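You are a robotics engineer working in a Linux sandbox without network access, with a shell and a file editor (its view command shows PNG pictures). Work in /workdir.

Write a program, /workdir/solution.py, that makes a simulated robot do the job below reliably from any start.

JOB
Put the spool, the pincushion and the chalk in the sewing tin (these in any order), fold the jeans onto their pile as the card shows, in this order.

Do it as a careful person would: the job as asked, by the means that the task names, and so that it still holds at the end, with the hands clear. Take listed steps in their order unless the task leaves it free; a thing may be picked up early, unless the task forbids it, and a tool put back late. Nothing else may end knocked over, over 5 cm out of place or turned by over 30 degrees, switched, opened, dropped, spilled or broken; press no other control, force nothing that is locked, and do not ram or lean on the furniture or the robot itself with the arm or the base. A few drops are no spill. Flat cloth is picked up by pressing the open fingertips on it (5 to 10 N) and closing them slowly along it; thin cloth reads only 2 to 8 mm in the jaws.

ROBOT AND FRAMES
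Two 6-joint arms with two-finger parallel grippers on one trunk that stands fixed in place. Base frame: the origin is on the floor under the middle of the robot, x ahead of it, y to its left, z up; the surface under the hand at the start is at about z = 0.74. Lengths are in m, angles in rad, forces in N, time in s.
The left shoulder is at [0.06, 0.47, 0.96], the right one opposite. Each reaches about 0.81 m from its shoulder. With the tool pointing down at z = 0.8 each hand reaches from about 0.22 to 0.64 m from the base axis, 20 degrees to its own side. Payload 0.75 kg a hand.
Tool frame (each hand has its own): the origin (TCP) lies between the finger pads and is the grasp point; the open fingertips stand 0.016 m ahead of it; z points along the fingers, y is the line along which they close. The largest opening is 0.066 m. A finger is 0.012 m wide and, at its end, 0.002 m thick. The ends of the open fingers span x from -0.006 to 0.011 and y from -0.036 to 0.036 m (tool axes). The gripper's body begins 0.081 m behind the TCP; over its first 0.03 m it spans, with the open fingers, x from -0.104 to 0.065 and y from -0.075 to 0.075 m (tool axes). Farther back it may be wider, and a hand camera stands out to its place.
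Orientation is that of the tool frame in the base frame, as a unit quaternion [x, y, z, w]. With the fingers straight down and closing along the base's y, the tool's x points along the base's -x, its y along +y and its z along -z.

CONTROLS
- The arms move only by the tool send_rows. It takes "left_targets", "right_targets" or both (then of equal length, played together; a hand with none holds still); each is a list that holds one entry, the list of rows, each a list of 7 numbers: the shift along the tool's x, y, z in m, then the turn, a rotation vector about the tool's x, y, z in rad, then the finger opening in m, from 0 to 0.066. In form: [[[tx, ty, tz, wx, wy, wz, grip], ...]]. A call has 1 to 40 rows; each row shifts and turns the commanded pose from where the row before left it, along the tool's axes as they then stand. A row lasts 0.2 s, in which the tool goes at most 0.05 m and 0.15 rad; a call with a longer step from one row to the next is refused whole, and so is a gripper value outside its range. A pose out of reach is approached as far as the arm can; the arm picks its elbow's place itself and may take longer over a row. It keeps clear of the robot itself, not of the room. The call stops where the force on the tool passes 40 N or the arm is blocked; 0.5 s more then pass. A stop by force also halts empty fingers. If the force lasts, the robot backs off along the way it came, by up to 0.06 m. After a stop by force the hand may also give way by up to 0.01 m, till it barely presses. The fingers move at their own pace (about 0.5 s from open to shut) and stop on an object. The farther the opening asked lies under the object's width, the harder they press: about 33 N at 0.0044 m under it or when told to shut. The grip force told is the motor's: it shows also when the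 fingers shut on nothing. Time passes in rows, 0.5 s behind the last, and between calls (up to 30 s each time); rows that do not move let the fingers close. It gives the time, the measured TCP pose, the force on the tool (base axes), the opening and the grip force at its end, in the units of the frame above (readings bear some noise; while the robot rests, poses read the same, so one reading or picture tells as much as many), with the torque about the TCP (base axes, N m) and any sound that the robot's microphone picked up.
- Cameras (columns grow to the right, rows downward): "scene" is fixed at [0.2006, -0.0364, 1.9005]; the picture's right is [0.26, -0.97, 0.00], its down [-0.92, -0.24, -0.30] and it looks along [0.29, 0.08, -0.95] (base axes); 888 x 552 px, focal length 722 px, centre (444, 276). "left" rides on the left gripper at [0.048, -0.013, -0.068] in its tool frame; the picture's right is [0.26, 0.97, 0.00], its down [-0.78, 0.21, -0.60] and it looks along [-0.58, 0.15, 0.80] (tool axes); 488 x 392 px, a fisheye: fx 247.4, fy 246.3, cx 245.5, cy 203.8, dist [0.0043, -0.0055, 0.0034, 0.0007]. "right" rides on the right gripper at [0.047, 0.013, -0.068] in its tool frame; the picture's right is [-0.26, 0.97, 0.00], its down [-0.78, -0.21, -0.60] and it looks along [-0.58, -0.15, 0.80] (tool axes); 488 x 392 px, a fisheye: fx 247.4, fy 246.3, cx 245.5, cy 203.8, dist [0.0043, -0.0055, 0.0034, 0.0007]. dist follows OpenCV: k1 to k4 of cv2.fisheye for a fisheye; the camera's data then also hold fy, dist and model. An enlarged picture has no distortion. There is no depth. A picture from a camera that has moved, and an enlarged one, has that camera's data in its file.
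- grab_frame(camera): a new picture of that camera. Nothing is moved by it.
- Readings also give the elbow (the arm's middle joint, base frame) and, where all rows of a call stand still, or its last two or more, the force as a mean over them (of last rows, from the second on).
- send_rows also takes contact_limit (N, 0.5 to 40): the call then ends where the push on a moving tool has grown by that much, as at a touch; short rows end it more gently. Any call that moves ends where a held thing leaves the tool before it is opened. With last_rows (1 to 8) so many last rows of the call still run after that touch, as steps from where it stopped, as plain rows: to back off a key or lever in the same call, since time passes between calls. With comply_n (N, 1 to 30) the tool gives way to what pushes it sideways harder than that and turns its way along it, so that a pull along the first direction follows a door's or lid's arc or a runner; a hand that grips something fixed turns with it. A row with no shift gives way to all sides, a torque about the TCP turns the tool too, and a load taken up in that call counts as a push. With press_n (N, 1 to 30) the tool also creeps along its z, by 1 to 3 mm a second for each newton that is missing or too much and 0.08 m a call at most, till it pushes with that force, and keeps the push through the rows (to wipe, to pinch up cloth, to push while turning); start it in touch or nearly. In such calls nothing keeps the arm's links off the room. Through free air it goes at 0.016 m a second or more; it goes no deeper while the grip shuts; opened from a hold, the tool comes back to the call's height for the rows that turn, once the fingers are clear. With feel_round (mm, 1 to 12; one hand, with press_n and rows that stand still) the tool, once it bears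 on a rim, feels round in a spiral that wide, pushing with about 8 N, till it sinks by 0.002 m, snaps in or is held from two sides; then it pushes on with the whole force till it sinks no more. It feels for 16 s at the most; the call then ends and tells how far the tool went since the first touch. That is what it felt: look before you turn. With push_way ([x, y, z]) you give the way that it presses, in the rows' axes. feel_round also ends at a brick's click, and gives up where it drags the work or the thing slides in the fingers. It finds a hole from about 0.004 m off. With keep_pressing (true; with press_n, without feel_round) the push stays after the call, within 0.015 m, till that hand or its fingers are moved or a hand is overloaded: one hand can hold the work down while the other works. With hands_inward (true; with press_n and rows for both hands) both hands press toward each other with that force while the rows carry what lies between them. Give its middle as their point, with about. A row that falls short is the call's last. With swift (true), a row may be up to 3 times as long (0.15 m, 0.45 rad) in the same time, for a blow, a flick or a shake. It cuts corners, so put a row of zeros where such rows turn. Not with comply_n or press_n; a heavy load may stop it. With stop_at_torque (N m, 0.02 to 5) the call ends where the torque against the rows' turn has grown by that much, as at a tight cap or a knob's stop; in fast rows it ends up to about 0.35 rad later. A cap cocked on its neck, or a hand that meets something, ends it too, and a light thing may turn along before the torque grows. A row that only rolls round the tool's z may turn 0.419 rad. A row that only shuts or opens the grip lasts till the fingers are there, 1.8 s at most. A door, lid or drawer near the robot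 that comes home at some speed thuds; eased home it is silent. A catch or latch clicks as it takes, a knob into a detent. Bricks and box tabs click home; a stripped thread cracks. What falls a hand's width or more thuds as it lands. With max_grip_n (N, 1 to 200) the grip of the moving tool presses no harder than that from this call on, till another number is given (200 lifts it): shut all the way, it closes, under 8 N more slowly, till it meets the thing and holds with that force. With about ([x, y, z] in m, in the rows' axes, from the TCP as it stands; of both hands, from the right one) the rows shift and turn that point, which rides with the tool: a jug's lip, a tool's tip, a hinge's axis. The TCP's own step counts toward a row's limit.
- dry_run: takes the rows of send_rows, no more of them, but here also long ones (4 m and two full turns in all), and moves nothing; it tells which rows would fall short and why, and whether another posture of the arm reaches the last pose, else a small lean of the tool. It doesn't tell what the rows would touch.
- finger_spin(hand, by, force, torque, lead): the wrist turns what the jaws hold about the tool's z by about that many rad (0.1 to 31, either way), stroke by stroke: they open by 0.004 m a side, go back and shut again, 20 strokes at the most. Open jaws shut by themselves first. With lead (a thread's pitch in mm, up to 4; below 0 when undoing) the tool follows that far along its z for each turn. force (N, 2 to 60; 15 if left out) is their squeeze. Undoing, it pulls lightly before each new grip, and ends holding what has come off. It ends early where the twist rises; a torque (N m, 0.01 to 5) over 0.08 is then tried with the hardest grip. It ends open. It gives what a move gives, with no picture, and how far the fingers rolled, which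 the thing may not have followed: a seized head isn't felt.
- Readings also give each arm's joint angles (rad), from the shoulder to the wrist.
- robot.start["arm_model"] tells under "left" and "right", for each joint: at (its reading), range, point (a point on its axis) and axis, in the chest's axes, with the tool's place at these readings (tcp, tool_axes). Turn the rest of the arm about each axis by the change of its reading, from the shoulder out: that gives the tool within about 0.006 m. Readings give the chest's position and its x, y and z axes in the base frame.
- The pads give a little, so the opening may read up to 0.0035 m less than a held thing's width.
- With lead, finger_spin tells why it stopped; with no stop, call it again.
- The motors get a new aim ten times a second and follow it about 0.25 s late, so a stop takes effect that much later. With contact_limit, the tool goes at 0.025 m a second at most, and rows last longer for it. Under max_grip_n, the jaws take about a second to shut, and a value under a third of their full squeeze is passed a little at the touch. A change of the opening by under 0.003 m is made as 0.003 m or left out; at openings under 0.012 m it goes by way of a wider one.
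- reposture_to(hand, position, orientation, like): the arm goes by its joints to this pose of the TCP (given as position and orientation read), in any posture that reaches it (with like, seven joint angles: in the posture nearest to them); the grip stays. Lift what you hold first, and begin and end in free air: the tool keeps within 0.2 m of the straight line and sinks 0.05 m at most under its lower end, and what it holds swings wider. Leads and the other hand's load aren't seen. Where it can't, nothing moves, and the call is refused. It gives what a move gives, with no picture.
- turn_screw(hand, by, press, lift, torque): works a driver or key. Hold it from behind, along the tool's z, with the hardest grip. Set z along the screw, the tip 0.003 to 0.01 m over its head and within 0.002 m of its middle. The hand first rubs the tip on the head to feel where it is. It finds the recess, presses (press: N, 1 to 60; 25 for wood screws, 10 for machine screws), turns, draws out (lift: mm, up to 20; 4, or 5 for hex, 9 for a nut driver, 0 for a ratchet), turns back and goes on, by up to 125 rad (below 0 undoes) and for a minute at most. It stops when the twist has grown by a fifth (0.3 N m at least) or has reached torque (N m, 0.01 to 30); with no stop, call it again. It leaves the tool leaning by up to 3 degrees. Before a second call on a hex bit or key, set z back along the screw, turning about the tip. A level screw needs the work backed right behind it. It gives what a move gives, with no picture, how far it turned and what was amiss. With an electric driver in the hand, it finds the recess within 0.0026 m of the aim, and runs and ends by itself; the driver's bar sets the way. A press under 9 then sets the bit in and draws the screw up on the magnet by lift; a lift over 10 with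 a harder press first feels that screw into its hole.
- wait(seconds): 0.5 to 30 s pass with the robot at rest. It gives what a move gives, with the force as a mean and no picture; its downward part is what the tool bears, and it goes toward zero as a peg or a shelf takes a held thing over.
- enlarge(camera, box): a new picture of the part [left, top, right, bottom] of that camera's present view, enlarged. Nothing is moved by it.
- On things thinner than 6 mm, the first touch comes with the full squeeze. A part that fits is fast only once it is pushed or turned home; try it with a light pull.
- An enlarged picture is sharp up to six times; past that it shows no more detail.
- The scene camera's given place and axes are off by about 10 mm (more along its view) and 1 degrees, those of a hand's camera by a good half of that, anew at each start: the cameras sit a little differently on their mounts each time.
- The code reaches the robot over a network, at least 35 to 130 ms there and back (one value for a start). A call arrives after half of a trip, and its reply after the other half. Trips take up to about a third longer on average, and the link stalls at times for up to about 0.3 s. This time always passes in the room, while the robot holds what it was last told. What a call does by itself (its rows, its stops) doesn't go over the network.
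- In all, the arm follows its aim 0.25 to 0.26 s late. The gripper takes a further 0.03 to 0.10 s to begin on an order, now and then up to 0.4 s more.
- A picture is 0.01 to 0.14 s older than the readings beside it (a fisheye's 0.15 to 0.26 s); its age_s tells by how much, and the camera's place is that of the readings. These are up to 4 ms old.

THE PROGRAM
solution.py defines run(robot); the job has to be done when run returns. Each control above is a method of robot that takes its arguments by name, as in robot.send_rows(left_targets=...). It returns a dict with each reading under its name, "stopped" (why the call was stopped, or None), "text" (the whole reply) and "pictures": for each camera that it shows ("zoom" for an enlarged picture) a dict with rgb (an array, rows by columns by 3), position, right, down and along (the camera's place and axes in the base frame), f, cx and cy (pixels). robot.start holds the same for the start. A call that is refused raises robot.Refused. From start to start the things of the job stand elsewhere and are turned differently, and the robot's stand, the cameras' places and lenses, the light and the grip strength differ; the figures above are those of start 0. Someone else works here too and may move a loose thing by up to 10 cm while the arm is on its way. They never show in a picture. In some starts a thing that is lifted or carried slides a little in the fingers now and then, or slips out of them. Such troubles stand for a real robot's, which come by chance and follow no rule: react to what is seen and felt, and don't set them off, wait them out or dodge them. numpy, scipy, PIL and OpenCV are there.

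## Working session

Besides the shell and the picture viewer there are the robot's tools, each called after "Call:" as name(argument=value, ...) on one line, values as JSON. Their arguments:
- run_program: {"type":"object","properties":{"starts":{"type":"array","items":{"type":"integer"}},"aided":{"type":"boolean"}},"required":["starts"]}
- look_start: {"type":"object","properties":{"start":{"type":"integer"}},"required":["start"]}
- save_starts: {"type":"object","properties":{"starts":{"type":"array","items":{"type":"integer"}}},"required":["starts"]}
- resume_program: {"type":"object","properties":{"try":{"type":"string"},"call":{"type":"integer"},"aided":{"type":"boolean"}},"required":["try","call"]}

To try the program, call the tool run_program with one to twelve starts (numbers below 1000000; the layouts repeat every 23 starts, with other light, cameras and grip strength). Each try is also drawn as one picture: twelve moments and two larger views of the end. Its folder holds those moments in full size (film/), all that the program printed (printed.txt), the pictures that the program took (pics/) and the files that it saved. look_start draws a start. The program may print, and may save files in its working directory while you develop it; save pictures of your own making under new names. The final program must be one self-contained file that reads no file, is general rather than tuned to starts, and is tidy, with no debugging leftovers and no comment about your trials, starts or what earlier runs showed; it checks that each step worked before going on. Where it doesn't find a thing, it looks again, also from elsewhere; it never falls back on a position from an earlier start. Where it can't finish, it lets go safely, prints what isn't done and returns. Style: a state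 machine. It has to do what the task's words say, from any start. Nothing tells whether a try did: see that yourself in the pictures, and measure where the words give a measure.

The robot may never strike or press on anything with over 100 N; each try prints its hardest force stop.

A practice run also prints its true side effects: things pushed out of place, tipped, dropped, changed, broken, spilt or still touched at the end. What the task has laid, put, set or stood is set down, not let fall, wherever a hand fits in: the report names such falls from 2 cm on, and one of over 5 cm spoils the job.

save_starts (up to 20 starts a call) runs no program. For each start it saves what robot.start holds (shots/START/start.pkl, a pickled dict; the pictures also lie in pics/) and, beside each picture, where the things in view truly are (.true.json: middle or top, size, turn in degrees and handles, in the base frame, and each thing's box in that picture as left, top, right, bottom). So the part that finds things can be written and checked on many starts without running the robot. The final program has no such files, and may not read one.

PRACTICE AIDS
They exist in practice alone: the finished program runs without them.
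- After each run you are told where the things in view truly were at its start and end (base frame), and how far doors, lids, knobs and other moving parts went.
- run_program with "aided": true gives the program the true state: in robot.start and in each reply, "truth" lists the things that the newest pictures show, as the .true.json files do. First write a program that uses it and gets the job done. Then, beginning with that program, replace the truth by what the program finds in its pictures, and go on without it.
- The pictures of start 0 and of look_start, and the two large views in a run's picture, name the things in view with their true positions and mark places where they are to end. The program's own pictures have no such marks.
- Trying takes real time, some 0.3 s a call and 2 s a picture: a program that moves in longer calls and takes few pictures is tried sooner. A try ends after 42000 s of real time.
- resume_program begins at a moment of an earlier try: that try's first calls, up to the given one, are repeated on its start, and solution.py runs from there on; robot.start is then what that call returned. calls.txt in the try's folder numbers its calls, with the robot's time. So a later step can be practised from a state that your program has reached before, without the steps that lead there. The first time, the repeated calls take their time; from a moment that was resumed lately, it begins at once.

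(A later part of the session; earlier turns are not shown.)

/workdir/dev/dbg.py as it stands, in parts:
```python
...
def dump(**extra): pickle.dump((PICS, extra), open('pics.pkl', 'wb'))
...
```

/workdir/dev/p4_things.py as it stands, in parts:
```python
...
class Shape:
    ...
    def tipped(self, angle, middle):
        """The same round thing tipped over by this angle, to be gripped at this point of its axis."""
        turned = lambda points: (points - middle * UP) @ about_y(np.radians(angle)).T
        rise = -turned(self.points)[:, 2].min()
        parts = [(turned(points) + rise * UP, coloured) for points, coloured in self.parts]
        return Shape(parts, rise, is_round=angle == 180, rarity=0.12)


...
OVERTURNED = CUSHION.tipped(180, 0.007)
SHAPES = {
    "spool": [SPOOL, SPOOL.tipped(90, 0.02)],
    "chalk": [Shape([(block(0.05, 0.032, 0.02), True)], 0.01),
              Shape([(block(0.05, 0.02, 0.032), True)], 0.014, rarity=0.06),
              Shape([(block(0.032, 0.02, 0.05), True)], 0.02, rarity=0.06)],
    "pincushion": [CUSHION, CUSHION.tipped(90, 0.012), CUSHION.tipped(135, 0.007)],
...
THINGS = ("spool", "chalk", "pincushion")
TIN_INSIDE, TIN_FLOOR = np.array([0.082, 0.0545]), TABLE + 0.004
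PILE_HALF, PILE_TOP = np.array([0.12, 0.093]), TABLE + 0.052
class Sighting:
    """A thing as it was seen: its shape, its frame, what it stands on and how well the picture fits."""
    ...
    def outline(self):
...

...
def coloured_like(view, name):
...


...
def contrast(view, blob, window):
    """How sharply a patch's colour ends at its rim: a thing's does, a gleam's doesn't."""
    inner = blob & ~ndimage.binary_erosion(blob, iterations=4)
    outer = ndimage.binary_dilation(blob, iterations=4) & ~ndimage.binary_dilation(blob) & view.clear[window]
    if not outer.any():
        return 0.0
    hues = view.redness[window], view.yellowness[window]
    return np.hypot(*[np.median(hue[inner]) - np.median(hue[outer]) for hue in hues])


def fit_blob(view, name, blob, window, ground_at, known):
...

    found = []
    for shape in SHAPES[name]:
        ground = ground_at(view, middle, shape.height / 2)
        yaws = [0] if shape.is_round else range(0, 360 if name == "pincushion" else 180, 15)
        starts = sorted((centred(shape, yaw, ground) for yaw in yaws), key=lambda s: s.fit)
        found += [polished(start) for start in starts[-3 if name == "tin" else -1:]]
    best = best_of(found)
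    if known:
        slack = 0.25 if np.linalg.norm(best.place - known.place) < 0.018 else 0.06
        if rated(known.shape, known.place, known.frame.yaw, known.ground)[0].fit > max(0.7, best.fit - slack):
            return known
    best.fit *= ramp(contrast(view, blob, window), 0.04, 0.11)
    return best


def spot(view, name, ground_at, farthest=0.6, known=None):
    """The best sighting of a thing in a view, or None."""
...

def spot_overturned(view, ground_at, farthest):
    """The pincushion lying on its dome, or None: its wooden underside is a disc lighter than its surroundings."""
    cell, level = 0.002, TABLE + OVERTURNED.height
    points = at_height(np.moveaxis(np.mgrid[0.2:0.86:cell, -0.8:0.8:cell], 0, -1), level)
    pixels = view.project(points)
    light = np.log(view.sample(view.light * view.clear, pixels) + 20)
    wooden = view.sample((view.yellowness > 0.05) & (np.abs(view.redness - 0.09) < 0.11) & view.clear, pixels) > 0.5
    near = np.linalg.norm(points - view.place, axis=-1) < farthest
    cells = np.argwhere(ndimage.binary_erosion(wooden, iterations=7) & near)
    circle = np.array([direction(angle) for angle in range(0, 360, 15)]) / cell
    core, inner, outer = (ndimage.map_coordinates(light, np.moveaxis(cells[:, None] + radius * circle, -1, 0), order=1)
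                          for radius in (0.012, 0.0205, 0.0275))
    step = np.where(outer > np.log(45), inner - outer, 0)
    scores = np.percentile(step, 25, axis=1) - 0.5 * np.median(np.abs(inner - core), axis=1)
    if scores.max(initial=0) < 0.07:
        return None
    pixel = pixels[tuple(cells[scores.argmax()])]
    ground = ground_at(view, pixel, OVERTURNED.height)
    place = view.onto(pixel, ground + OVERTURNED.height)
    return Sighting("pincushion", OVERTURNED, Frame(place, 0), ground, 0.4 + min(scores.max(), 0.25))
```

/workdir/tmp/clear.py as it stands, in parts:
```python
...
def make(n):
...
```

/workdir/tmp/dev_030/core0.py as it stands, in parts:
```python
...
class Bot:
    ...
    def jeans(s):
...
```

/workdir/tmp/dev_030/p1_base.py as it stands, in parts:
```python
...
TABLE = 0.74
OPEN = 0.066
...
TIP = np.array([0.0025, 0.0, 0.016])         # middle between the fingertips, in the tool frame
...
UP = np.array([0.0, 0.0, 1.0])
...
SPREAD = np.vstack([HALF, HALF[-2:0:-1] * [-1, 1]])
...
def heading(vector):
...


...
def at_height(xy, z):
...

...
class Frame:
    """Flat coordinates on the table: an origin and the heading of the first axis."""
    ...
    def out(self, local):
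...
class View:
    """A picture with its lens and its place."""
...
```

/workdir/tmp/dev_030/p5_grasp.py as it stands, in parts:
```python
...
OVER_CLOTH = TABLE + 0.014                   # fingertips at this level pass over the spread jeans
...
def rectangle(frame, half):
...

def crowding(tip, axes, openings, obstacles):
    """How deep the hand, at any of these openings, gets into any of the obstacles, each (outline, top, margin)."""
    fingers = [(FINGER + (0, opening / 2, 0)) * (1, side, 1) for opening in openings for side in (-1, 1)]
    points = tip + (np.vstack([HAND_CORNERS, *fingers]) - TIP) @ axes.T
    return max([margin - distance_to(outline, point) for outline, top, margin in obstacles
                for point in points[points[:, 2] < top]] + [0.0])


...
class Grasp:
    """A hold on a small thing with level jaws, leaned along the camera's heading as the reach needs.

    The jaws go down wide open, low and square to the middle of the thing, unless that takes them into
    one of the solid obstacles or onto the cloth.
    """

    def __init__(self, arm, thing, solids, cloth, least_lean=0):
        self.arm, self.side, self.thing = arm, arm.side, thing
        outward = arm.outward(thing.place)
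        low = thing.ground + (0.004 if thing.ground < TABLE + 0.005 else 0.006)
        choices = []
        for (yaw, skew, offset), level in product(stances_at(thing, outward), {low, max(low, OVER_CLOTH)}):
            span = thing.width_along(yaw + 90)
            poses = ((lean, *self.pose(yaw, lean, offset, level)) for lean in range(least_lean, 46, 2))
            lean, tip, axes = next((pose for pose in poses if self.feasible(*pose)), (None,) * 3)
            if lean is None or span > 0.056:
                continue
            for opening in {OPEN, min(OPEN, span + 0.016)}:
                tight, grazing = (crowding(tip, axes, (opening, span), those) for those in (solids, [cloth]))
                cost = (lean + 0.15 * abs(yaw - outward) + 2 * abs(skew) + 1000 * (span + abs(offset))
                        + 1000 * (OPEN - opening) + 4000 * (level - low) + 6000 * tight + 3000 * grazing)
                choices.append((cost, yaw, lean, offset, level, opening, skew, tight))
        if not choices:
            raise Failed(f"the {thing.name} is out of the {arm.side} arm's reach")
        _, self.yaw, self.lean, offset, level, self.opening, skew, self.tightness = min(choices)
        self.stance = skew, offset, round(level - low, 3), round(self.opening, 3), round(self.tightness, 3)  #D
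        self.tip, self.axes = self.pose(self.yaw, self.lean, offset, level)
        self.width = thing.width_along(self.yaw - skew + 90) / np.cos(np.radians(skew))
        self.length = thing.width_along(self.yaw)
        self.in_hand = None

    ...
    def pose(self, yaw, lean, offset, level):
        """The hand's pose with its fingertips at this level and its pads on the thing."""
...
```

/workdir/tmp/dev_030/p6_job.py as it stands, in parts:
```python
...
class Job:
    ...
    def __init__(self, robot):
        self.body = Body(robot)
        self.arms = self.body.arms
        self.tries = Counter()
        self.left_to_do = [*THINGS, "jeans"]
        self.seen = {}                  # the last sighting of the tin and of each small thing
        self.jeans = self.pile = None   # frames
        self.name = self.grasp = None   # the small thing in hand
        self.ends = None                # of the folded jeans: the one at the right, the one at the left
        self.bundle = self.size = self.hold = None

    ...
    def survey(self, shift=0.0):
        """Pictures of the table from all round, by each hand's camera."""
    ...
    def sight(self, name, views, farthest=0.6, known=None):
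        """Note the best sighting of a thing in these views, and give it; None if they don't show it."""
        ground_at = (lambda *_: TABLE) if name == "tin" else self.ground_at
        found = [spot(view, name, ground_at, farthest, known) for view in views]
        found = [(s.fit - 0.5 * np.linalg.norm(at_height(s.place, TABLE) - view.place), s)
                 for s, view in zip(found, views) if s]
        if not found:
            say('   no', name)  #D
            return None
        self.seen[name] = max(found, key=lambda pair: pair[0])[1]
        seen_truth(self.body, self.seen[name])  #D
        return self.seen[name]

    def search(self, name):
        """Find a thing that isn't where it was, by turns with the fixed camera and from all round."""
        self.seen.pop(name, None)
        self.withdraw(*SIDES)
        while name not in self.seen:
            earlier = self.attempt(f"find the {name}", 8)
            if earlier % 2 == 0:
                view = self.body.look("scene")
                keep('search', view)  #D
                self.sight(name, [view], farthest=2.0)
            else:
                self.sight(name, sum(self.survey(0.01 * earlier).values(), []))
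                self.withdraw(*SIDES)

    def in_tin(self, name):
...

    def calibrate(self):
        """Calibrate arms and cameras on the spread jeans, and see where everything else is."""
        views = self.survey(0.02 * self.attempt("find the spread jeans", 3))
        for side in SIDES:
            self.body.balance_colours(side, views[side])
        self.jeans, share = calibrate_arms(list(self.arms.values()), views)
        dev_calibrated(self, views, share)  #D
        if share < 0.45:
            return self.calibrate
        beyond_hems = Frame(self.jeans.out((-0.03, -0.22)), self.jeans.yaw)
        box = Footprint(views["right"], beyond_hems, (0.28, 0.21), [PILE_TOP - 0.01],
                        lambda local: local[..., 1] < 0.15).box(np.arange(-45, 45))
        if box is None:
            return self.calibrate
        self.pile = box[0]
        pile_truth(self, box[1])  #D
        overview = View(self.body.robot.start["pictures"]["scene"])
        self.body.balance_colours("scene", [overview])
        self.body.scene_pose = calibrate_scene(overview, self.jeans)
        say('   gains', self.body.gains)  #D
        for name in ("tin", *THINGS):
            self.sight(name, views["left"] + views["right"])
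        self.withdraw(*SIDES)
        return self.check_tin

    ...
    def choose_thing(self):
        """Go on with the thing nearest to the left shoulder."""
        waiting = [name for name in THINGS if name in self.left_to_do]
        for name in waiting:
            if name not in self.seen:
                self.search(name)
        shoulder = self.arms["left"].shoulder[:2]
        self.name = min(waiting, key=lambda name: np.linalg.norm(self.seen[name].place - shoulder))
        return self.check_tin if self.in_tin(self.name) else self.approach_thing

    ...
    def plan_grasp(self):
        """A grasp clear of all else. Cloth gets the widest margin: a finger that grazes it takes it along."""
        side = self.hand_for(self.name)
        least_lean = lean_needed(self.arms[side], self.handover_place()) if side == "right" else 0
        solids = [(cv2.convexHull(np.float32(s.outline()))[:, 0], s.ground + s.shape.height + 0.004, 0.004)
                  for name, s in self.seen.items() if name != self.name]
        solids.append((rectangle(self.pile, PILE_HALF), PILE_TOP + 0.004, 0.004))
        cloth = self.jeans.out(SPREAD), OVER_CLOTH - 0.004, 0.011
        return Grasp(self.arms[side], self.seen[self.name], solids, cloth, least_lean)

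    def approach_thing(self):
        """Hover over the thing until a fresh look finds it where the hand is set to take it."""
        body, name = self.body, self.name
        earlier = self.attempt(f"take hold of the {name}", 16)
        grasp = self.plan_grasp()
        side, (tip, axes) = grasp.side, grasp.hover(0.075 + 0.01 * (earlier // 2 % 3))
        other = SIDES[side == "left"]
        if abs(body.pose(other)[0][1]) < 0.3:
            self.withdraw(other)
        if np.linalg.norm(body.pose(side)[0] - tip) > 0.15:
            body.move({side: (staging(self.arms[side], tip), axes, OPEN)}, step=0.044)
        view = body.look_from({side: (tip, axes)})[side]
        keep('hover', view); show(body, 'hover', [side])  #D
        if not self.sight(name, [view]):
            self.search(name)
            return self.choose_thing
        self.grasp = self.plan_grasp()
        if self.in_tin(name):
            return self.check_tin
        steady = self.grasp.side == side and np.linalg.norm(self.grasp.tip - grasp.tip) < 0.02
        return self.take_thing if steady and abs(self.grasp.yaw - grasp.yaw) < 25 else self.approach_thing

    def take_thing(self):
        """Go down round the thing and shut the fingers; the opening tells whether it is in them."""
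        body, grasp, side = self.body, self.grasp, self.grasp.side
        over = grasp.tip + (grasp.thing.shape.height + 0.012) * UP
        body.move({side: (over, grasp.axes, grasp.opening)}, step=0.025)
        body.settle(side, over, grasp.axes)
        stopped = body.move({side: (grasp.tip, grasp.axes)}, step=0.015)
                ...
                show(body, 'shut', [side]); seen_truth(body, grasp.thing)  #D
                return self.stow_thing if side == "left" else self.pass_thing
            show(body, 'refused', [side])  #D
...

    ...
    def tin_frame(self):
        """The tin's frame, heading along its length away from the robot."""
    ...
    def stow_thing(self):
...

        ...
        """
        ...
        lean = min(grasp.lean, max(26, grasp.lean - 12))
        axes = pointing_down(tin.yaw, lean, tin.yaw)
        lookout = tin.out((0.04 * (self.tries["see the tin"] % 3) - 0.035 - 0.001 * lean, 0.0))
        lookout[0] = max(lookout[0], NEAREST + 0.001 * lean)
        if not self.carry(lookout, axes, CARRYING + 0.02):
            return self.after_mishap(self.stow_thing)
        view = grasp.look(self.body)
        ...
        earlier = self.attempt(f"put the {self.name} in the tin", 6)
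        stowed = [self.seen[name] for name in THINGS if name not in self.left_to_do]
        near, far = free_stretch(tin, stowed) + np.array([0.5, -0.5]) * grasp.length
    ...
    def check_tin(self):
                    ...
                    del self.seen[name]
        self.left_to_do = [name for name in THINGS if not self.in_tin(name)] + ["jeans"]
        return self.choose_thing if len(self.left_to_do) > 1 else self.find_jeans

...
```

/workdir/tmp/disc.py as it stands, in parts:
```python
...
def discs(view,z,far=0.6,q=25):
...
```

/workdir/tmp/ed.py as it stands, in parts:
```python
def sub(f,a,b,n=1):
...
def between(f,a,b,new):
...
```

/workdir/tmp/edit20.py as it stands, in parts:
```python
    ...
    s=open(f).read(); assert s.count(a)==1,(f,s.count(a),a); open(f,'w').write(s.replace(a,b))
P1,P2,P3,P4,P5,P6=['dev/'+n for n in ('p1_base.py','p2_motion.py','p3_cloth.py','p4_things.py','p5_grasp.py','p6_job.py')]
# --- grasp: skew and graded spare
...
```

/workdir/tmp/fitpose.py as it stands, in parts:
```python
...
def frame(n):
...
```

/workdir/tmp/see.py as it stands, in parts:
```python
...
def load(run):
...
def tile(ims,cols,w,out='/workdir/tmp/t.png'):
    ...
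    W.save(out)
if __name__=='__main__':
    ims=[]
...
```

View /workdir/tmp/t.png

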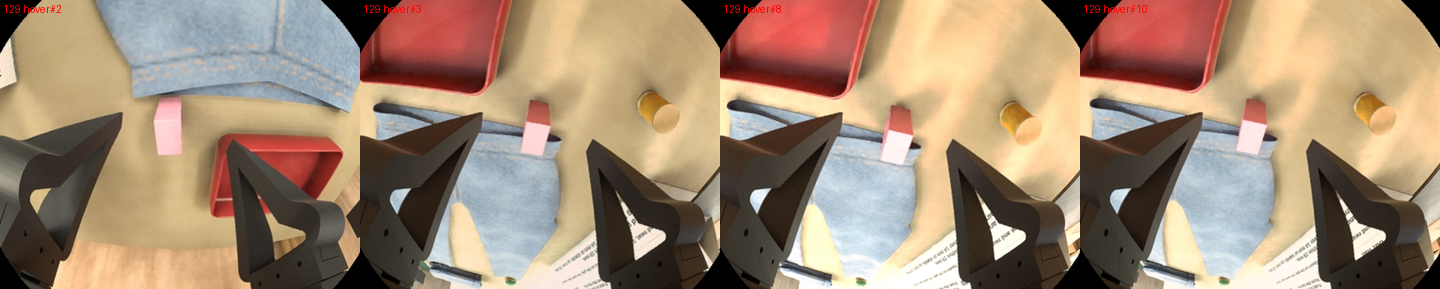

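```bash
cd /workdir && cat > tmp/t_b.py <<'E'
exec(open('tmp/see.py').read().split("if __name__")[0]); exec(open('dev/p4_things.py').read()); import time
vs,extra=load('030_start129'); v=vs['hover#10']
np.set_printoptions(precision=2,suppress=True,linewidth=170)
x=236
for y in range(128,212,6): print(y,np.array([v.redness[y,x],v.yellowness[y,x],v.light[y,x]]),int(coloured_like(v,'chalk')[y,x]),int(coloured_like(v,'tin')[y,x]))
E
python3 tmp/t_b.py
```

```text
128 [  0.07   0.14 145.47] 0 0
134 [ 0.14  0.13 98.09] 0 0
140 [  0.31   0.08 106.93] 0 1
146 [  0.31   0.1  117.33] 0 1
152 [  0.31   0.09 126.33] 0 1
158 [  0.31   0.08 134.11] 0 1
164 [  0.27   0.05 148.7 ] 0 0
170 [  0.05  -0.   239.52] 0 0
176 [  0.04  -0.   240.4 ] 0 0
182 [  0.04  -0.   240.64] 0 0
188 [  0.05   0.   239.15] 0 0
194 [  0.05   0.   238.63] 0 0
200 [  0.05   0.   238.64] 0 0
206 [  0.05  -0.   239.51] 0 0
```

```bash
cd /workdir && cat > tmp/t_b.py <<'E'
exec(open('tmp/see.py').read().split("if __name__")[0]); exec(open('dev/p4_things.py').read()); import time
vs,extra=load('030_start129')
ims=[]
for t in ('hover#10','hover#8','hover#3','hover#12'):
    v=vs[t]; im=v.rgb.copy(); im[coloured_like(v,'chalk')]=(0,255,0); im[coloured_like(v,'tin')]=(0,0,255); ims.append((t,im[110:230,180:300]))
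    print(t,v.redness[185,236],v.yellowness[185,236],v.light[185,236])
tile(ims,4,300)
E
python3 tmp/t_b.py
```

```text
hover#10 0.044502907 -0.00055632304 240.14989
hover#8 0.021169303 0.00068137544 247.55818
hover#3 0.080480084 8.4593274e-05 228.95923
hover#12 0.038874567 0.0018438451 240.41759
```

View /workdir/tmp/t.png

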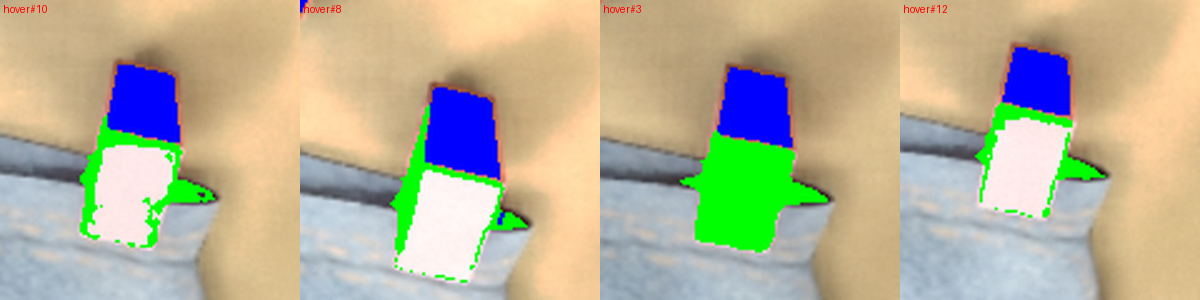

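```bash
cd /workdir && cat > tmp/e_b.py <<'E'
exec(open('/workdir/tmp/ed.py').read())
f='p4_things.py'
between(f,'    masks = [(view.light > 215)','\n\ndef contrast(','''    glare = blob | ((view.light > 215) & (view.yellowness < 0.04) & view.clear)[window]
    masks = [glare]
    if name == "chalk":
        masks.append(ndimage.binary_closing(glare | coloured_like(view, "tin")[window]))
    grown = [ndimage.binary_fill_holes(ndimage.binary_propagation(blob, mask=mask)) for mask in masks]
    return [blob] + [whole for whole, part in zip(grown, [blob] + grown) if whole.sum() > 1.1 * part.sum()]
''')
E
python3 tmp/e_b.py && python3 tmp/t_a.py | tail -21
```

```text
search#5 None 0.06
hover (array([0.606, 0.409]), 163, np.float64(0.92), 0)
search (array([0.559, 0.397]), 75, np.float64(0.82), 2)
hover#2 (array([0.559, 0.396]), 89, np.float64(0.85), 2)
hover#3 (array([0.56 , 0.396]), 92, np.float64(0.53), 2)
hover#4 (array([0.559, 0.397]), 96, np.float64(0.86), 2)
hover#5 (array([0.559, 0.396]), 93, np.float64(0.58), 2)
search#2 (array([0.559, 0.399]), 75, np.float64(0.81), 2)
hover#6 (array([0.559, 0.396]), 89, np.float64(0.84), 2)
hover#7 (array([0.559, 0.396]), 91, np.float64(0.58), 2)
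hover#8 None
search#3 (array([0.559, 0.397]), 76, np.float64(0.82), 2)
hover#9 (array([0.559, 0.395]), 91, np.float64(0.85), 2)
hover#10 None
hover#11 (array([0.559, 0.396]), 92, np.float64(0.83), 2)
hover#12 (array([0.56 , 0.397]), 94, np.float64(0.41), 2)
search#4 (array([0.559, 0.396]), 77, np.float64(0.83), 2)
hover#13 (array([0.559, 0.396]), 90, np.float64(0.83), 2)
hover#14 None
hover#15 (array([0.559, 0.396]), 88, np.float64(0.86), 2)
hover#16 (array([0.561, 0.396]), 92, np.float64(0.57), 2)
```

```bash
cd /workdir && cat > tmp/reg.py <<'E'
"""reg.py partsdir runs.. : sightings in all stored check/hover/cal views, with the logged truth at the time"""
import sys
D=sys.argv.pop(1)
exec(open('tmp/see.py').read().split("if __name__")[0]); exec(open(D+'/p4_things.py').read())
import re,multiprocessing as mp
def one(run):
    V,e=load(run); out={}
    for k,v in V.items():
        if k.startswith(('check','hover','search','cal0','cal2')):
            for name in THINGS:
                s=spot(v,name,lambda *_:TABLE,2.0 if k.startswith('search') else 0.6)
                out[run,k,name]=s and (s.place,s.frame.yaw,s.fit,SHAPES[name].index(s.shape))
    return out
if __name__=='__main__':
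    with mp.Pool(min(8,mp.cpu_count())) as p: R={k:v for o in p.map(one,sys.argv[1:]) for k,v in o.items()}
    pickle.dump(R,open('tmp/reg_'+D.split('/')[-1]+'.pkl','wb'))
E
cat > tmp/regcmp.py <<'E'
import pickle,numpy as np,sys
A,B=(pickle.load(open(f'tmp/reg_{d}.pkl','rb')) for d in sys.argv[1:3]); f=lambda s:s and (s[0].round(3).tolist(),round(s[1]),round(float(s[2]),2),s[3])
n=0
for k in A:
    a,b=A[k],B[k]
    if (a is None)!=(b is None) or a and (np.linalg.norm(a[0]-b[0])>0.008 or a[3]!=b[3]): n+=1; print(*k,f(a),'->',f(b))
print(len(A),n)
E
cat > tmp/e_c.py <<'E'
exec(open('/workdir/tmp/ed.py').read())
sub('p4_things.py','return np.hypot(*[np.median(hue[inner]) - np.median(hue[outer]) for hue in hues])','return np.median(np.hypot(*[hue[outer] - np.median(hue[inner]) for hue in hues]))')
E
python3 tmp/e_c.py; python3 tmp/t_a.py | tail -20 | cut -c1-70 | paste - - ; R=$(ls runs | grep -E '^(029|030)_start'); nproc; time python3 tmp/reg.py tmp/dev_030 $R; time python3 tmp/reg.py dev $R; python3 tmp/regcmp.py dev_030 dev | cut -c1-150 | tail -70
```

```text
hover (array([0.606, 0.409]), 163, np.float64(0.92), 0)	search (array([0.559, 0.397]), 75, np.float64(0.82), 2)
hover#2 (array([0.559, 0.396]), 89, np.float64(0.85), 2)	hover#3 (array([0.56 , 0.396]), 92, np.float64(0.78), 2)
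hover#4 (array([0.559, 0.397]), 96, np.float64(0.86), 2)	hover#5 (array([0.559, 0.396]), 93, np.float64(0.78), 2)
search#2 (array([0.559, 0.399]), 75, np.float64(0.81), 2)	hover#6 (array([0.559, 0.396]), 89, np.float64(0.84), 2)
hover#7 (array([0.559, 0.396]), 91, np.float64(0.77), 2)	hover#8 (array([0.56 , 0.396]), 95, np.float64(0.84), 2)
search#3 (array([0.559, 0.397]), 76, np.float64(0.82), 2)	hover#9 (array([0.559, 0.395]), 91, np.float64(0.85), 2)
hover#10 (array([0.56 , 0.397]), 95, np.float64(0.75), 2)	hover#11 (array([0.559, 0.396]), 92, np.float64(0.83), 2)
hover#12 (array([0.56 , 0.397]), 94, np.float64(0.77), 2)	search#4 (array([0.559, 0.396]), 77, np.float64(0.83), 2)
hover#13 (array([0.559, 0.396]), 90, np.float64(0.83), 2)	hover#14 None
hover#15 (array([0.559, 0.396]), 88, np.float64(0.86), 2)	hover#16 (array([0.561, 0.396]), 92, np.float64(0.78), 2)
2
029_start126 hover#11 chalk None -> ([0.637, 0.541], 66, 0.73, 0)
029_start127 cal0r pincushion ([0.695, -0.39], 0, 0.68, 0) -> ([0.701, -0.388], 181, 0.69, 2)
030_start129 hover#3 chalk None -> ([0.56, 0.396], 92, 0.78, 2)
030_start129 hover#4 chalk ([0.567, 0.382], 98, 0.55, 0) -> ([0.559, 0.397], 96, 0.86, 2)
030_start129 hover#5 chalk None -> ([0.559, 0.396], 93, 0.78, 2)
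030_start129 hover#7 chalk None -> ([0.559, 0.396], 91, 0.77, 2)
030_start129 hover#8 chalk None -> ([0.56, 0.396], 95, 0.84, 2)
030_start129 hover#10 chalk None -> ([0.56, 0.397], 95, 0.75, 2)
030_start129 hover#12 chalk None -> ([0.56, 0.397], 94, 0.77, 2)
030_start129 hover#16 chalk None -> ([0.561, 0.396], 92, 0.78, 2)
030_start130 hover#6 pincushion ([0.556, -0.361], 0, 0.45, 1) -> ([0.589, -0.361], 166, 0.58, 2)
030_start130 hover#7 pincushion ([0.553, -0.36], -6, 0.43, 1) -> ([0.589, -0.361], 164, 0.57, 2)
030_start130 hover#8 pincushion ([0.555, -0.362], -1, 0.45, 1) -> ([0.589, -0.361], 169, 0.58, 2)
030_start130 hover#9 pincushion ([0.554, -0.36], -3, 0.44, 1) -> ([0.591, -0.363], 163, 0.58, 2)
030_start130 hover#10 pincushion ([0.554, -0.36], -5, 0.44, 1) -> ([0.59, -0.361], 167, 0.57, 2)
030_start130 hover#11 pincushion ([0.552, -0.36], -1, 0.42, 1) -> ([0.59, -0.361], 192, 0.58, 2)
030_start133 hover chalk ([0.601, 0.329], -4, 0.83, 1) -> ([0.602, 0.329], -1, 0.94, 0)
030_start133 search#2 pincushion ([0.725, -0.331], 107, 0.71, 1) -> ([0.729, -0.333], 0, 0.71, 0)
030_start133 search#3 pincushion ([0.724, -0.332], 98, 0.67, 1) -> ([0.723, -0.331], 0, 0.65, 0)
030_start136 search#3 chalk None -> ([0.447, 0.462], 72, 0.47, 2)
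030_start137 cal0r pincushion ([0.737, -0.463], 0, 0.71, 0) -> ([0.742, -0.464], 172, 0.75, 2)
030_start142 search#3 pincushion ([0.514, -0.268], 0, 0.77, 0) -> ([0.513, -0.269], 105, 0.77, 1)
030_start142 hover#10 chalk ([0.495, 0.41], 109, 0.53, 0) -> ([0.5, 0.334], 138, 0.76, 2)
1509 23
real	0m48.594s
user	1m30.440s
sys	0m2.811s

real	1m0.881s
user	1m52.869s
sys	0m1.642s
```

```bash
cd /workdir && python3 tmp/see.py 3 480 "030/142:hover#10" "030/136:search#3" "029/126:hover#11"; grep -n "saw chalk" runs/030_start142/log.txt | cut -c1-130 | tail -8
```

```text
8:   saw chalk [0.628 0.287] yaw 81 g 0.740 fit 0.86 shape 0 err [ 6. -8.] dyaw -2 true z 0.75 tilt 0
13:   saw chalk [0.628 0.292] yaw 74 g 0.740 fit 0.88 shape 0 err [ 6. -3.] dyaw -8 true z 0.75 tilt 0
18:   saw chalk [0.627 0.293] yaw 82 g 0.740 fit 0.91 shape 0 err [ 5. -2.] dyaw -1 true z 0.75 tilt 0
24:   saw chalk [0.627 0.293] yaw 82 g 0.740 fit 0.91 shape 0 err [ 6. -1.] dyaw -0 true z 0.75 tilt 0
27:   saw chalk [0.491 0.342] yaw 86 g 0.744 fit 0.94 shape 0 err [8. 0.] dyaw -1 true z 0.754 tilt 0
32:   saw chalk [0.491 0.341] yaw 85 g 0.744 fit 0.98 shape 0 err [ 8. -1.] dyaw -2 true z 0.754 tilt 0
84:   saw chalk [0.493 0.344] yaw 84 g 0.744 fit 0.89 shape 0 err [ 8. -1.] dyaw -3 true z 0.754 tilt 0
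184:   saw chalk [0.494 0.343] yaw 79 g 0.744 fit 0.88 shape 0 err [ 9. -2.] dyaw -8 true z 0.754 tilt 0
```

View /workdir/tmp/t.png

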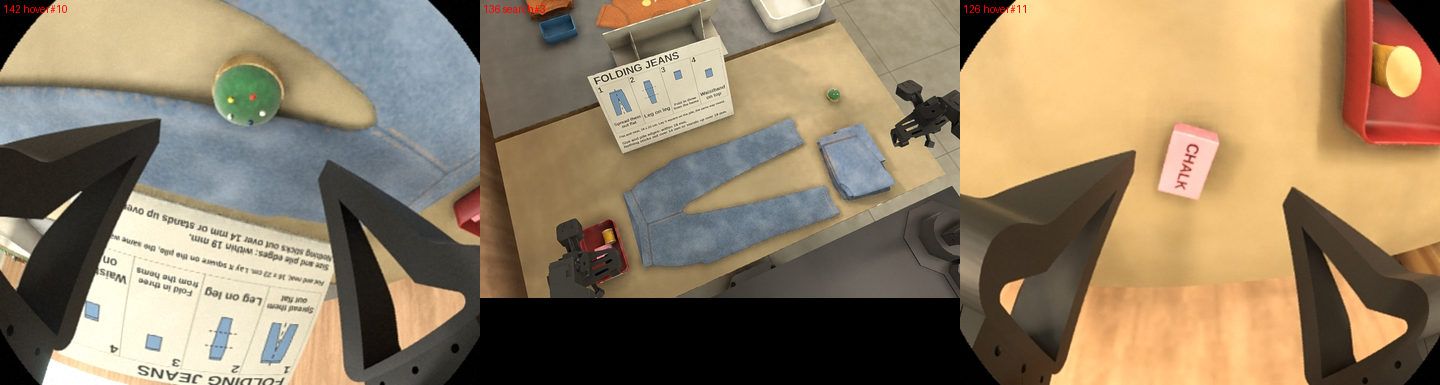

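```bash
cd /workdir && cat > tmp/e_d.py <<'E'
exec(open('/workdir/tmp/ed.py').read())
f='p4_things.py'
sub(f,'rarity=0.12)','rarity=angle / 750)')
sub(f,'def spot_overturned(view, ground_at, farthest):','def spot_overturned(view, ground_at, farthest, known):')
sub(f,'''    if scores.max(initial=0) < 0.07:''','''    if known:
        scores += 0.04 * (np.linalg.norm(points[tuple(cells.T)][:, :2] - known.place, axis=1) < 0.03)
    if scores.max(initial=0) < 0.07:''')
f='p5_grasp.py'
sub(f,'''def crowding(''','''def surround(frame, half):
    """The outline of what lies round a rectangle."""
    inner, outer = rectangle(frame, half), rectangle(frame, half + 0.2)
    return np.vstack([inner, inner[:1], outer[:1], outer[::-1]])


def crowding(''')
sub(f,'''    one of the solid obstacles or onto the cloth.
''','''    one of the solid obstacles or onto the cloth. Of two like holds, the one nearer to the hand's present
    heading is taken.
''')
sub(f,'solids, cloth, least_lean=0):','solids, cloth, present_yaw, least_lean=0):')
sub(f,'low = thing.ground + (0.004 if thing.ground < TABLE + 0.005 else 0.006)','low = thing.ground + max(0.004 if thing.ground < TABLE + 0.005 else 0.006, thing.shape.grip_height - TIP[2])')
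sub(f,'''                cost = (lean + 0.15 * abs(yaw - outward) + 2 * abs(skew) + 1000 * (span + abs(offset))
                        + 1000 * (OPEN - opening) + 4000 * (level - low) + 6000 * tight + 3000 * grazing)''','''                cost = (lean + 0.15 * abs(yaw - outward) + 0.08 * abs(yaw - present_yaw) + 2 * abs(skew)
                        + 1000 * (span + abs(offset) + OPEN - opening) + 4000 * (level - low)
                        + 6000 * tight + 3000 * grazing)''')
f='p6_job.py'
sub(f,'''        self.jeans = self.pile = None   # frames
''','''        self.seated = set()             # the things that need no setting down, once they are seen in the tin
        self.jeans = self.pile = None   # frames
''')
sub(f,'''        found = [(s.fit - 0.5''','''        last = self.seen.get(name)
        if name == "pincushion" and not any(found) and (last is None or last.shape is OVERTURNED):
            found = [spot_overturned(view, ground_at, farthest, last) for view in views]
        found = [(s.fit - 0.5''')
sub(f,'f"find the {name}", 8)','f"find the {name}", 12)')
sub(f,'self.survey(0.01 * earlier)','self.survey(0.01 * (earlier % 8))')
sub(f,'''    def calibrate(self):''','''    def is_stowed(self, name):
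        return name in self.seated and self.in_tin(name)

    def calibrate(self):''')
sub(f,'return self.check_tin if self.in_tin(self.name) else self.approach_thing','return self.check_tin if self.is_stowed(self.name) else self.approach_thing')
between(f,'        solids = [(cv2.convexHull','    def approach_thing','''        outlines = {name: cv2.convexHull(np.float32(s.outline()))[:, 0] for name, s in self.seen.items()}
        if self.in_tin(self.name):
            outlines["tin"] = surround(self.seen["tin"].frame, TIN_INSIDE)
        solids = [(outlines[name], s.ground + s.shape.height + 0.004, 0.004)
                  for name, s in self.seen.items() if name != self.name]
        solids.append((rectangle(self.pile, PILE_HALF), PILE_TOP + 0.004, 0.004))
        cloth = self.jeans.out(SPREAD), OVER_CLOTH - 0.004, 0.011
        present_yaw = heading(-self.body.pose(side)[1][:, 0])
        return Grasp(self.arms[side], self.seen[self.name], solids, cloth, present_yaw, least_lean)

''')
sub(f,'''        """Hover over the thing until a fresh look finds it where the hand is set to take it."""
''','''        """Hover over the thing until a fresh look finds it where the hand is set to take it.

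        A thing that has fallen into the tin is taken up and set down anew, if the fingers fit in beside it.
        """
''')
sub(f,'''        if self.in_tin(name):
            return self.check_tin
''','''        if self.in_tin(name) and (self.grasp.tightness > 0.002 or earlier > 9):
            self.seated.add(name)
        if self.is_stowed(name):
            return self.check_tin
''')
sub(f,'over = grasp.tip + (grasp.thing.shape.height + 0.012) * UP','over = at_height(grasp.tip, max(grasp.tip[2] + grasp.thing.shape.height + 0.012, TABLE + 0.048))')
sub(f,'''                return self.stow_thing if side == "left" else self.pass_thing''','''                self.seated.discard(self.name)
                return self.stow_thing if side == "left" else self.pass_thing''')
sub(f,'stowed = [self.seen[name] for name in THINGS if name not in self.left_to_do]','stowed = [self.seen[name] for name in THINGS if name != self.name and self.in_tin(name)]')
sub(f,'''tin.yaw)
        return self.check_tin

    def check_tin''','''tin.yaw)
        self.seated.add(self.name)
        return self.check_tin

    def check_tin''')
sub(f,'[name for name in THINGS if not self.in_tin(name)] + ["jeans"]','[name for name in THINGS if not self.is_stowed(name)] + ["jeans"]')
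E
python3 tmp/e_d.py && cat tmp/clear.py | head -30 && python3 build.py final && python3 tmp/unused.py; python3 build.py dev && python3 tmp/mock.py 0,4,9 2>&1 | tail -12 | cut -c1-250
```

```text
import sys,pickle,os,time
os.chdir('/workdir'); exec(open('tmp/gaps.py').read().split("if __name__")[0])
for f in ('p2_motion','p3_cloth','p4_things','p5_grasp','p6_job'): exec(open(f'dev/{f}.py').read())
class R: pass
def make(n):
    T={**truth(n+23),**truth(n)} if n<17 else truth(n)
    r=R(); r.start=pickle.load(open(f'shots/{n}/start.pkl','rb')); job=Job(r)
    c=np.array(T['blue jeans']['own_corners'])[:,:2]; job.jeans=Frame((c[0]+c[1])/2,heading(c[1]-c[0])); P=T.get('folded jeans',dict(centre=[0.41,-0.48],yaw=-90)); job.pile=Frame(P['centre'],P['yaw']+90)
    tin=T['sewing tin']; job.seen['tin']=Sighting('tin',SHAPES['tin'][0],Frame(tin['centre'],tin['yaw']+90),TABLE)
    for k in THINGS:
        if k in T: job.seen[k]=Sighting(k,SHAPES[k][0],Frame(T[k]['centre'],T[k]['yaw']),TABLE)
    return job
def report(n,job,k,always=False):
    job.name=k; t=time.time(); g=job.plan_grasp(); t=time.time()-t; O=job.jeans.out(SPREAD); gap=min(distance_to(O,p) for p in job.seen[k].outline())
    d=min(distance_to(O,(g.tip+g.axes[:,1]*y)) for y in (-g.opening/2-.003,g.opening/2+.003,-g.width/2,g.width/2))
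    if always or gap<0.03 or tuple(g.stance)!=(0,0,0,0.066,0): print(n,k,g.side,'gap',round(gap*1000),'finger',round(d*1000),'yaw',round(g.yaw),'lean',g.lean,tuple(map(float,g.stance)),'w',round(g.width,3),f'{t:.2f}s')
if __name__=='__main__':
  for n in range(23):
    job=make(n)
    for k in THINGS:
        if k in job.seen: report(n,job,k)
  job=make(4)
  for p,y in (((0.54,0.322),83),((0.54,0.315),84),((0.535,0.34),0),((0.53,0.36),45)):
    job.seen['chalk']=Sighting('chalk',SHAPES['chalk'][0],Frame(p,y),TABLE); report(p,job,'chalk',True)
    job.seen.pop('chalk'); job.seen['pincushion']=Sighting('pincushion',SHAPES['pincushion'][0],Frame(np.add(p,(.003,0)),y),TABLE); report(p,job,'pincushion',True); job.seen.pop('pincushion')
attrs never read set()
Done: the things are in the tin, the jeans within 0 mm of the pile.
0 time 108 ok
Done: the things are in the tin, the jeans within 0 mm of the pile.
4 time 108 ok
Done: the things are in the tin, the jeans within 0 mm of the pile.
9 time 107 ok
```

```bash
cd /workdir && cat > tmp/t_c.py <<'E'
exec(open('tmp/clear.py').read().split("if __name__=='__main__':\n  for")[0])
job=make(4); tin=job.tin_frame()
for k in THINGS: job.seen.pop(k)
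for k,sh in (('spool',0),('spool',1),('chalk',0),('pincushion',0)):
    out=[]
    for u,v,y in ((0,0,0),(0.03,0.008,10),(0.0,0.015,0),(0.0,0.03,0),(0.05,0,0),(0,0,90),(0.02,0.02,90),(0,0,45)):
        job.seen[k]=Sighting(k,SHAPES[k][sh],Frame(tin.out((u,v)),tin.yaw+y),TIN_FLOOR); job.name=k; g=job.plan_grasp(); out.append((round(g.yaw-tin.yaw),round(g.tightness*1000)))
    print(k,sh,out); job.seen.pop(k)
E
python3 tmp/t_c.py; python3 tmp/clear.py | cut -c1-120 | head -24; cat > tmp/t_d.py <<'E'
exec(open('tmp/see.py').read().split("if __name__")[0]); exec(open('dev/p4_things.py').read())
last=None
for run,p,cam,pic,clear in pickle.load(open('tmp/discs.pkl','rb')):
    v=View(pic); v.clear=clear; s=spot_overturned(v,lambda *a:TABLE,2 if cam=='scene' else 0.6,None)
    if run!=last: print('\n',run,p,end=' '); last=run
    if s: print(f'{cam[0]} {s.fit-.4:.2f}', ('ok%d'%(1000*np.linalg.norm(s.place-p)) if p and np.linalg.norm(s.place-p)<0.03 else f'X{np.round(s.place,2)}'),end=' | ')
E
python3 tmp/t_d.py
```

```text
spool 0 [(-15, 0), (-53, 0), (-63, 0), (-81, 0), (-13, 0), (-15, 0), (-72, 0), (-15, 0)]
spool 1 [(0, 0), (10, 0), (-90, 0), (-90, 0), (0, 0), (0, 0), (-90, 0), (45, 0)]
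chalk 0 [(0, 0), (10, 0), (0, 2), (-90, 0), (0, 0), (-90, 0), (-90, 0), (45, 0)]
pincushion 0 [(-15, 0), (-53, 0), (-63, 0), (-81, 0), (-13, 0), (-15, 0), (-72, 0), (-15, 0)]
4 chalk left gap -2 finger 20 yaw -7 lean 6 (0.0, 0.008, 0.0, 0.066, 0.0) w 0.05 0.02s
8 chalk left gap 16 finger 31 yaw -7 lean 0 (0.0, 0.0, 0.0, 0.066, 0.0) w 0.032 0.01s
14 chalk left gap 24 finger 9 yaw -16 lean 0 (0.0, 0.0, 0.0, 0.048, 0.0) w 0.032 0.01s
14 pincushion right gap 15 finger 23 yaw 66 lean 16 (0.0, 0.0, 0.0, 0.066, 0.0) w 0.048 0.04s
17 chalk left gap 5 finger 29 yaw 41 lean 0 (0.0, 0.0, 0.0, 0.066, 0.0) w 0.032 0.01s
19 spool left gap 27 finger 32 yaw -7 lean 0 (0.0, 0.0, 0.0, 0.066, 0.0) w 0.034 0.02s
(0.54, 0.322) chalk left gap 9 finger -1 yaw -7 lean 0 (0.0, 0.0, 0.01, 0.066, 0.0) w 0.05 0.01s
(0.54, 0.322) pincushion left gap 11 finger 1 yaw -17 lean 0 (0.0, 0.0, 0.01, 0.066, 0.0) w 0.047 0.02s
(0.54, 0.315) chalk left gap 2 finger -8 yaw -6 lean 0 (0.0, 0.0, 0.01, 0.066, 0.0) w 0.05 0.01s
(0.54, 0.315) pincushion left gap 4 finger -6 yaw -18 lean 0 (0.0, 0.0, 0.01, 0.066, 0.0) w 0.048 0.02s
(0.535, 0.34) chalk left gap 36 finger 17 yaw 0 lean 0 (0.0, 0.0, 0.0, 0.066, 0.0) w 0.032 0.01s
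(0.535, 0.34) pincushion left gap 29 finger 17 yaw -5 lean 0 (0.0, 0.0, 0.0, 0.066, 0.0) w 0.048 0.02s
(0.53, 0.36) chalk left gap 44 finger 41 yaw -45 lean 0 (0.0, 0.008, 0.0, 0.066, 0.023) w 0.05 0.01s
(0.53, 0.36) pincushion left gap 49 finger 37 yaw -3 lean 0 (0.0, 0.0, 0.0, 0.066, 0.003) w 0.048 0.02s

 030_start131 (0.604, -0.341) s 0.18 ok15 | r 0.08 ok7 | l 0.09 X[0.49 0.46] | 
 030_start133 (0.444, 0.029) s 0.25 ok5 | l 0.11 ok3 | r 0.17 ok1 | l 0.12 ok7 | r 0.11 ok3 | l 0.10 ok1 | r 0.17 ok0 | l 0.16 ok11 | r 0.25 ok2 | l 0.17 ok5 | r 0.20 ok2 | l 0.20 ok6 | l 0.14 ok5 | r 0.25 ok2 | 
 030_start137 (0.404, -0.114) s 0.21 ok5 | r 0.17 ok6 | r 0.21 ok6 | r 0.14 ok8 | r 0.25 ok8 | r 0.15 ok6 | r 0.21 ok4 | r 0.14 ok4 | r 0.25 ok4 | l 0.08 ok6 | r 0.24 ok4 | 
 030_start132 None s 0.15 X[ 0.61 -0.43] | r 0.12 X[ 0.6  -0.41] | r 0.15 X[ 0.59 -0.41] | r 0.09 X[ 0.6  -0.41] | r 0.11 X[ 0.6  -0.41] | 
 029_start142 (0.263, 0.291) s 0.25 ok11 | l 0.25 ok3 | l 0.25 ok5 | r 0.25 ok7 | l 0.25 ok7 | l 0.25 ok5 | 
 030_start130 (0.591, -0.353) 
```

```bash
cd /workdir && cat > tmp/e_e.py <<'E'
exec(open('/workdir/tmp/ed.py').read())
f='p4_things.py'
sub(f,'def spot_overturned(view, ground_at, farthest, known):','def spot_overturned(view, ground_at, farthest, seen):')
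sub(f,'''its wooden underside is a disc lighter than its surroundings."""
''','''its wooden underside is a disc lighter than its surroundings.

    A faint disc will do where the pincushion was last seen; none counts where another thing was.
    """
''')
between(f,'    if known:\n        scores +=','    if scores.max(initial','''    for name in seen.keys() & set(THINGS):
        there = np.linalg.norm(points[tuple(cells.T)][:, :2] - seen[name].place, axis=1) < 0.03
        scores[there] += 0.04 if name == "pincushion" else -1
''')
sub('p6_job.py','spot_overturned(view, ground_at, farthest, last)','spot_overturned(view, ground_at, farthest, self.seen)')
E
python3 tmp/e_e.py && sed -i 's/else 0.6,None)/else 0.6,{})/' tmp/t_d.py && python3 tmp/t_d.py | head -3 | cut -c1-150; python3 build.py final && python3 tmp/unused.py; python3 build.py dev DROP=1 STOP_AT='"find_jeans"'
```

```text
 030_start131 (0.604, -0.341) s 0.18 ok15 | r 0.08 ok7 | l 0.09 X[0.49 0.46] | 
 030_start133 (0.444, 0.029) s 0.25 ok5 | l 0.11 ok3 | r 0.17 ok1 | l 0.12 ok7 | r 0.11 ok3 | l 0.10 ok1 | r 0.17 ok0 | l 0.16 ok11 | r 0.25 ok2 | l 0
attrs never read set()
```

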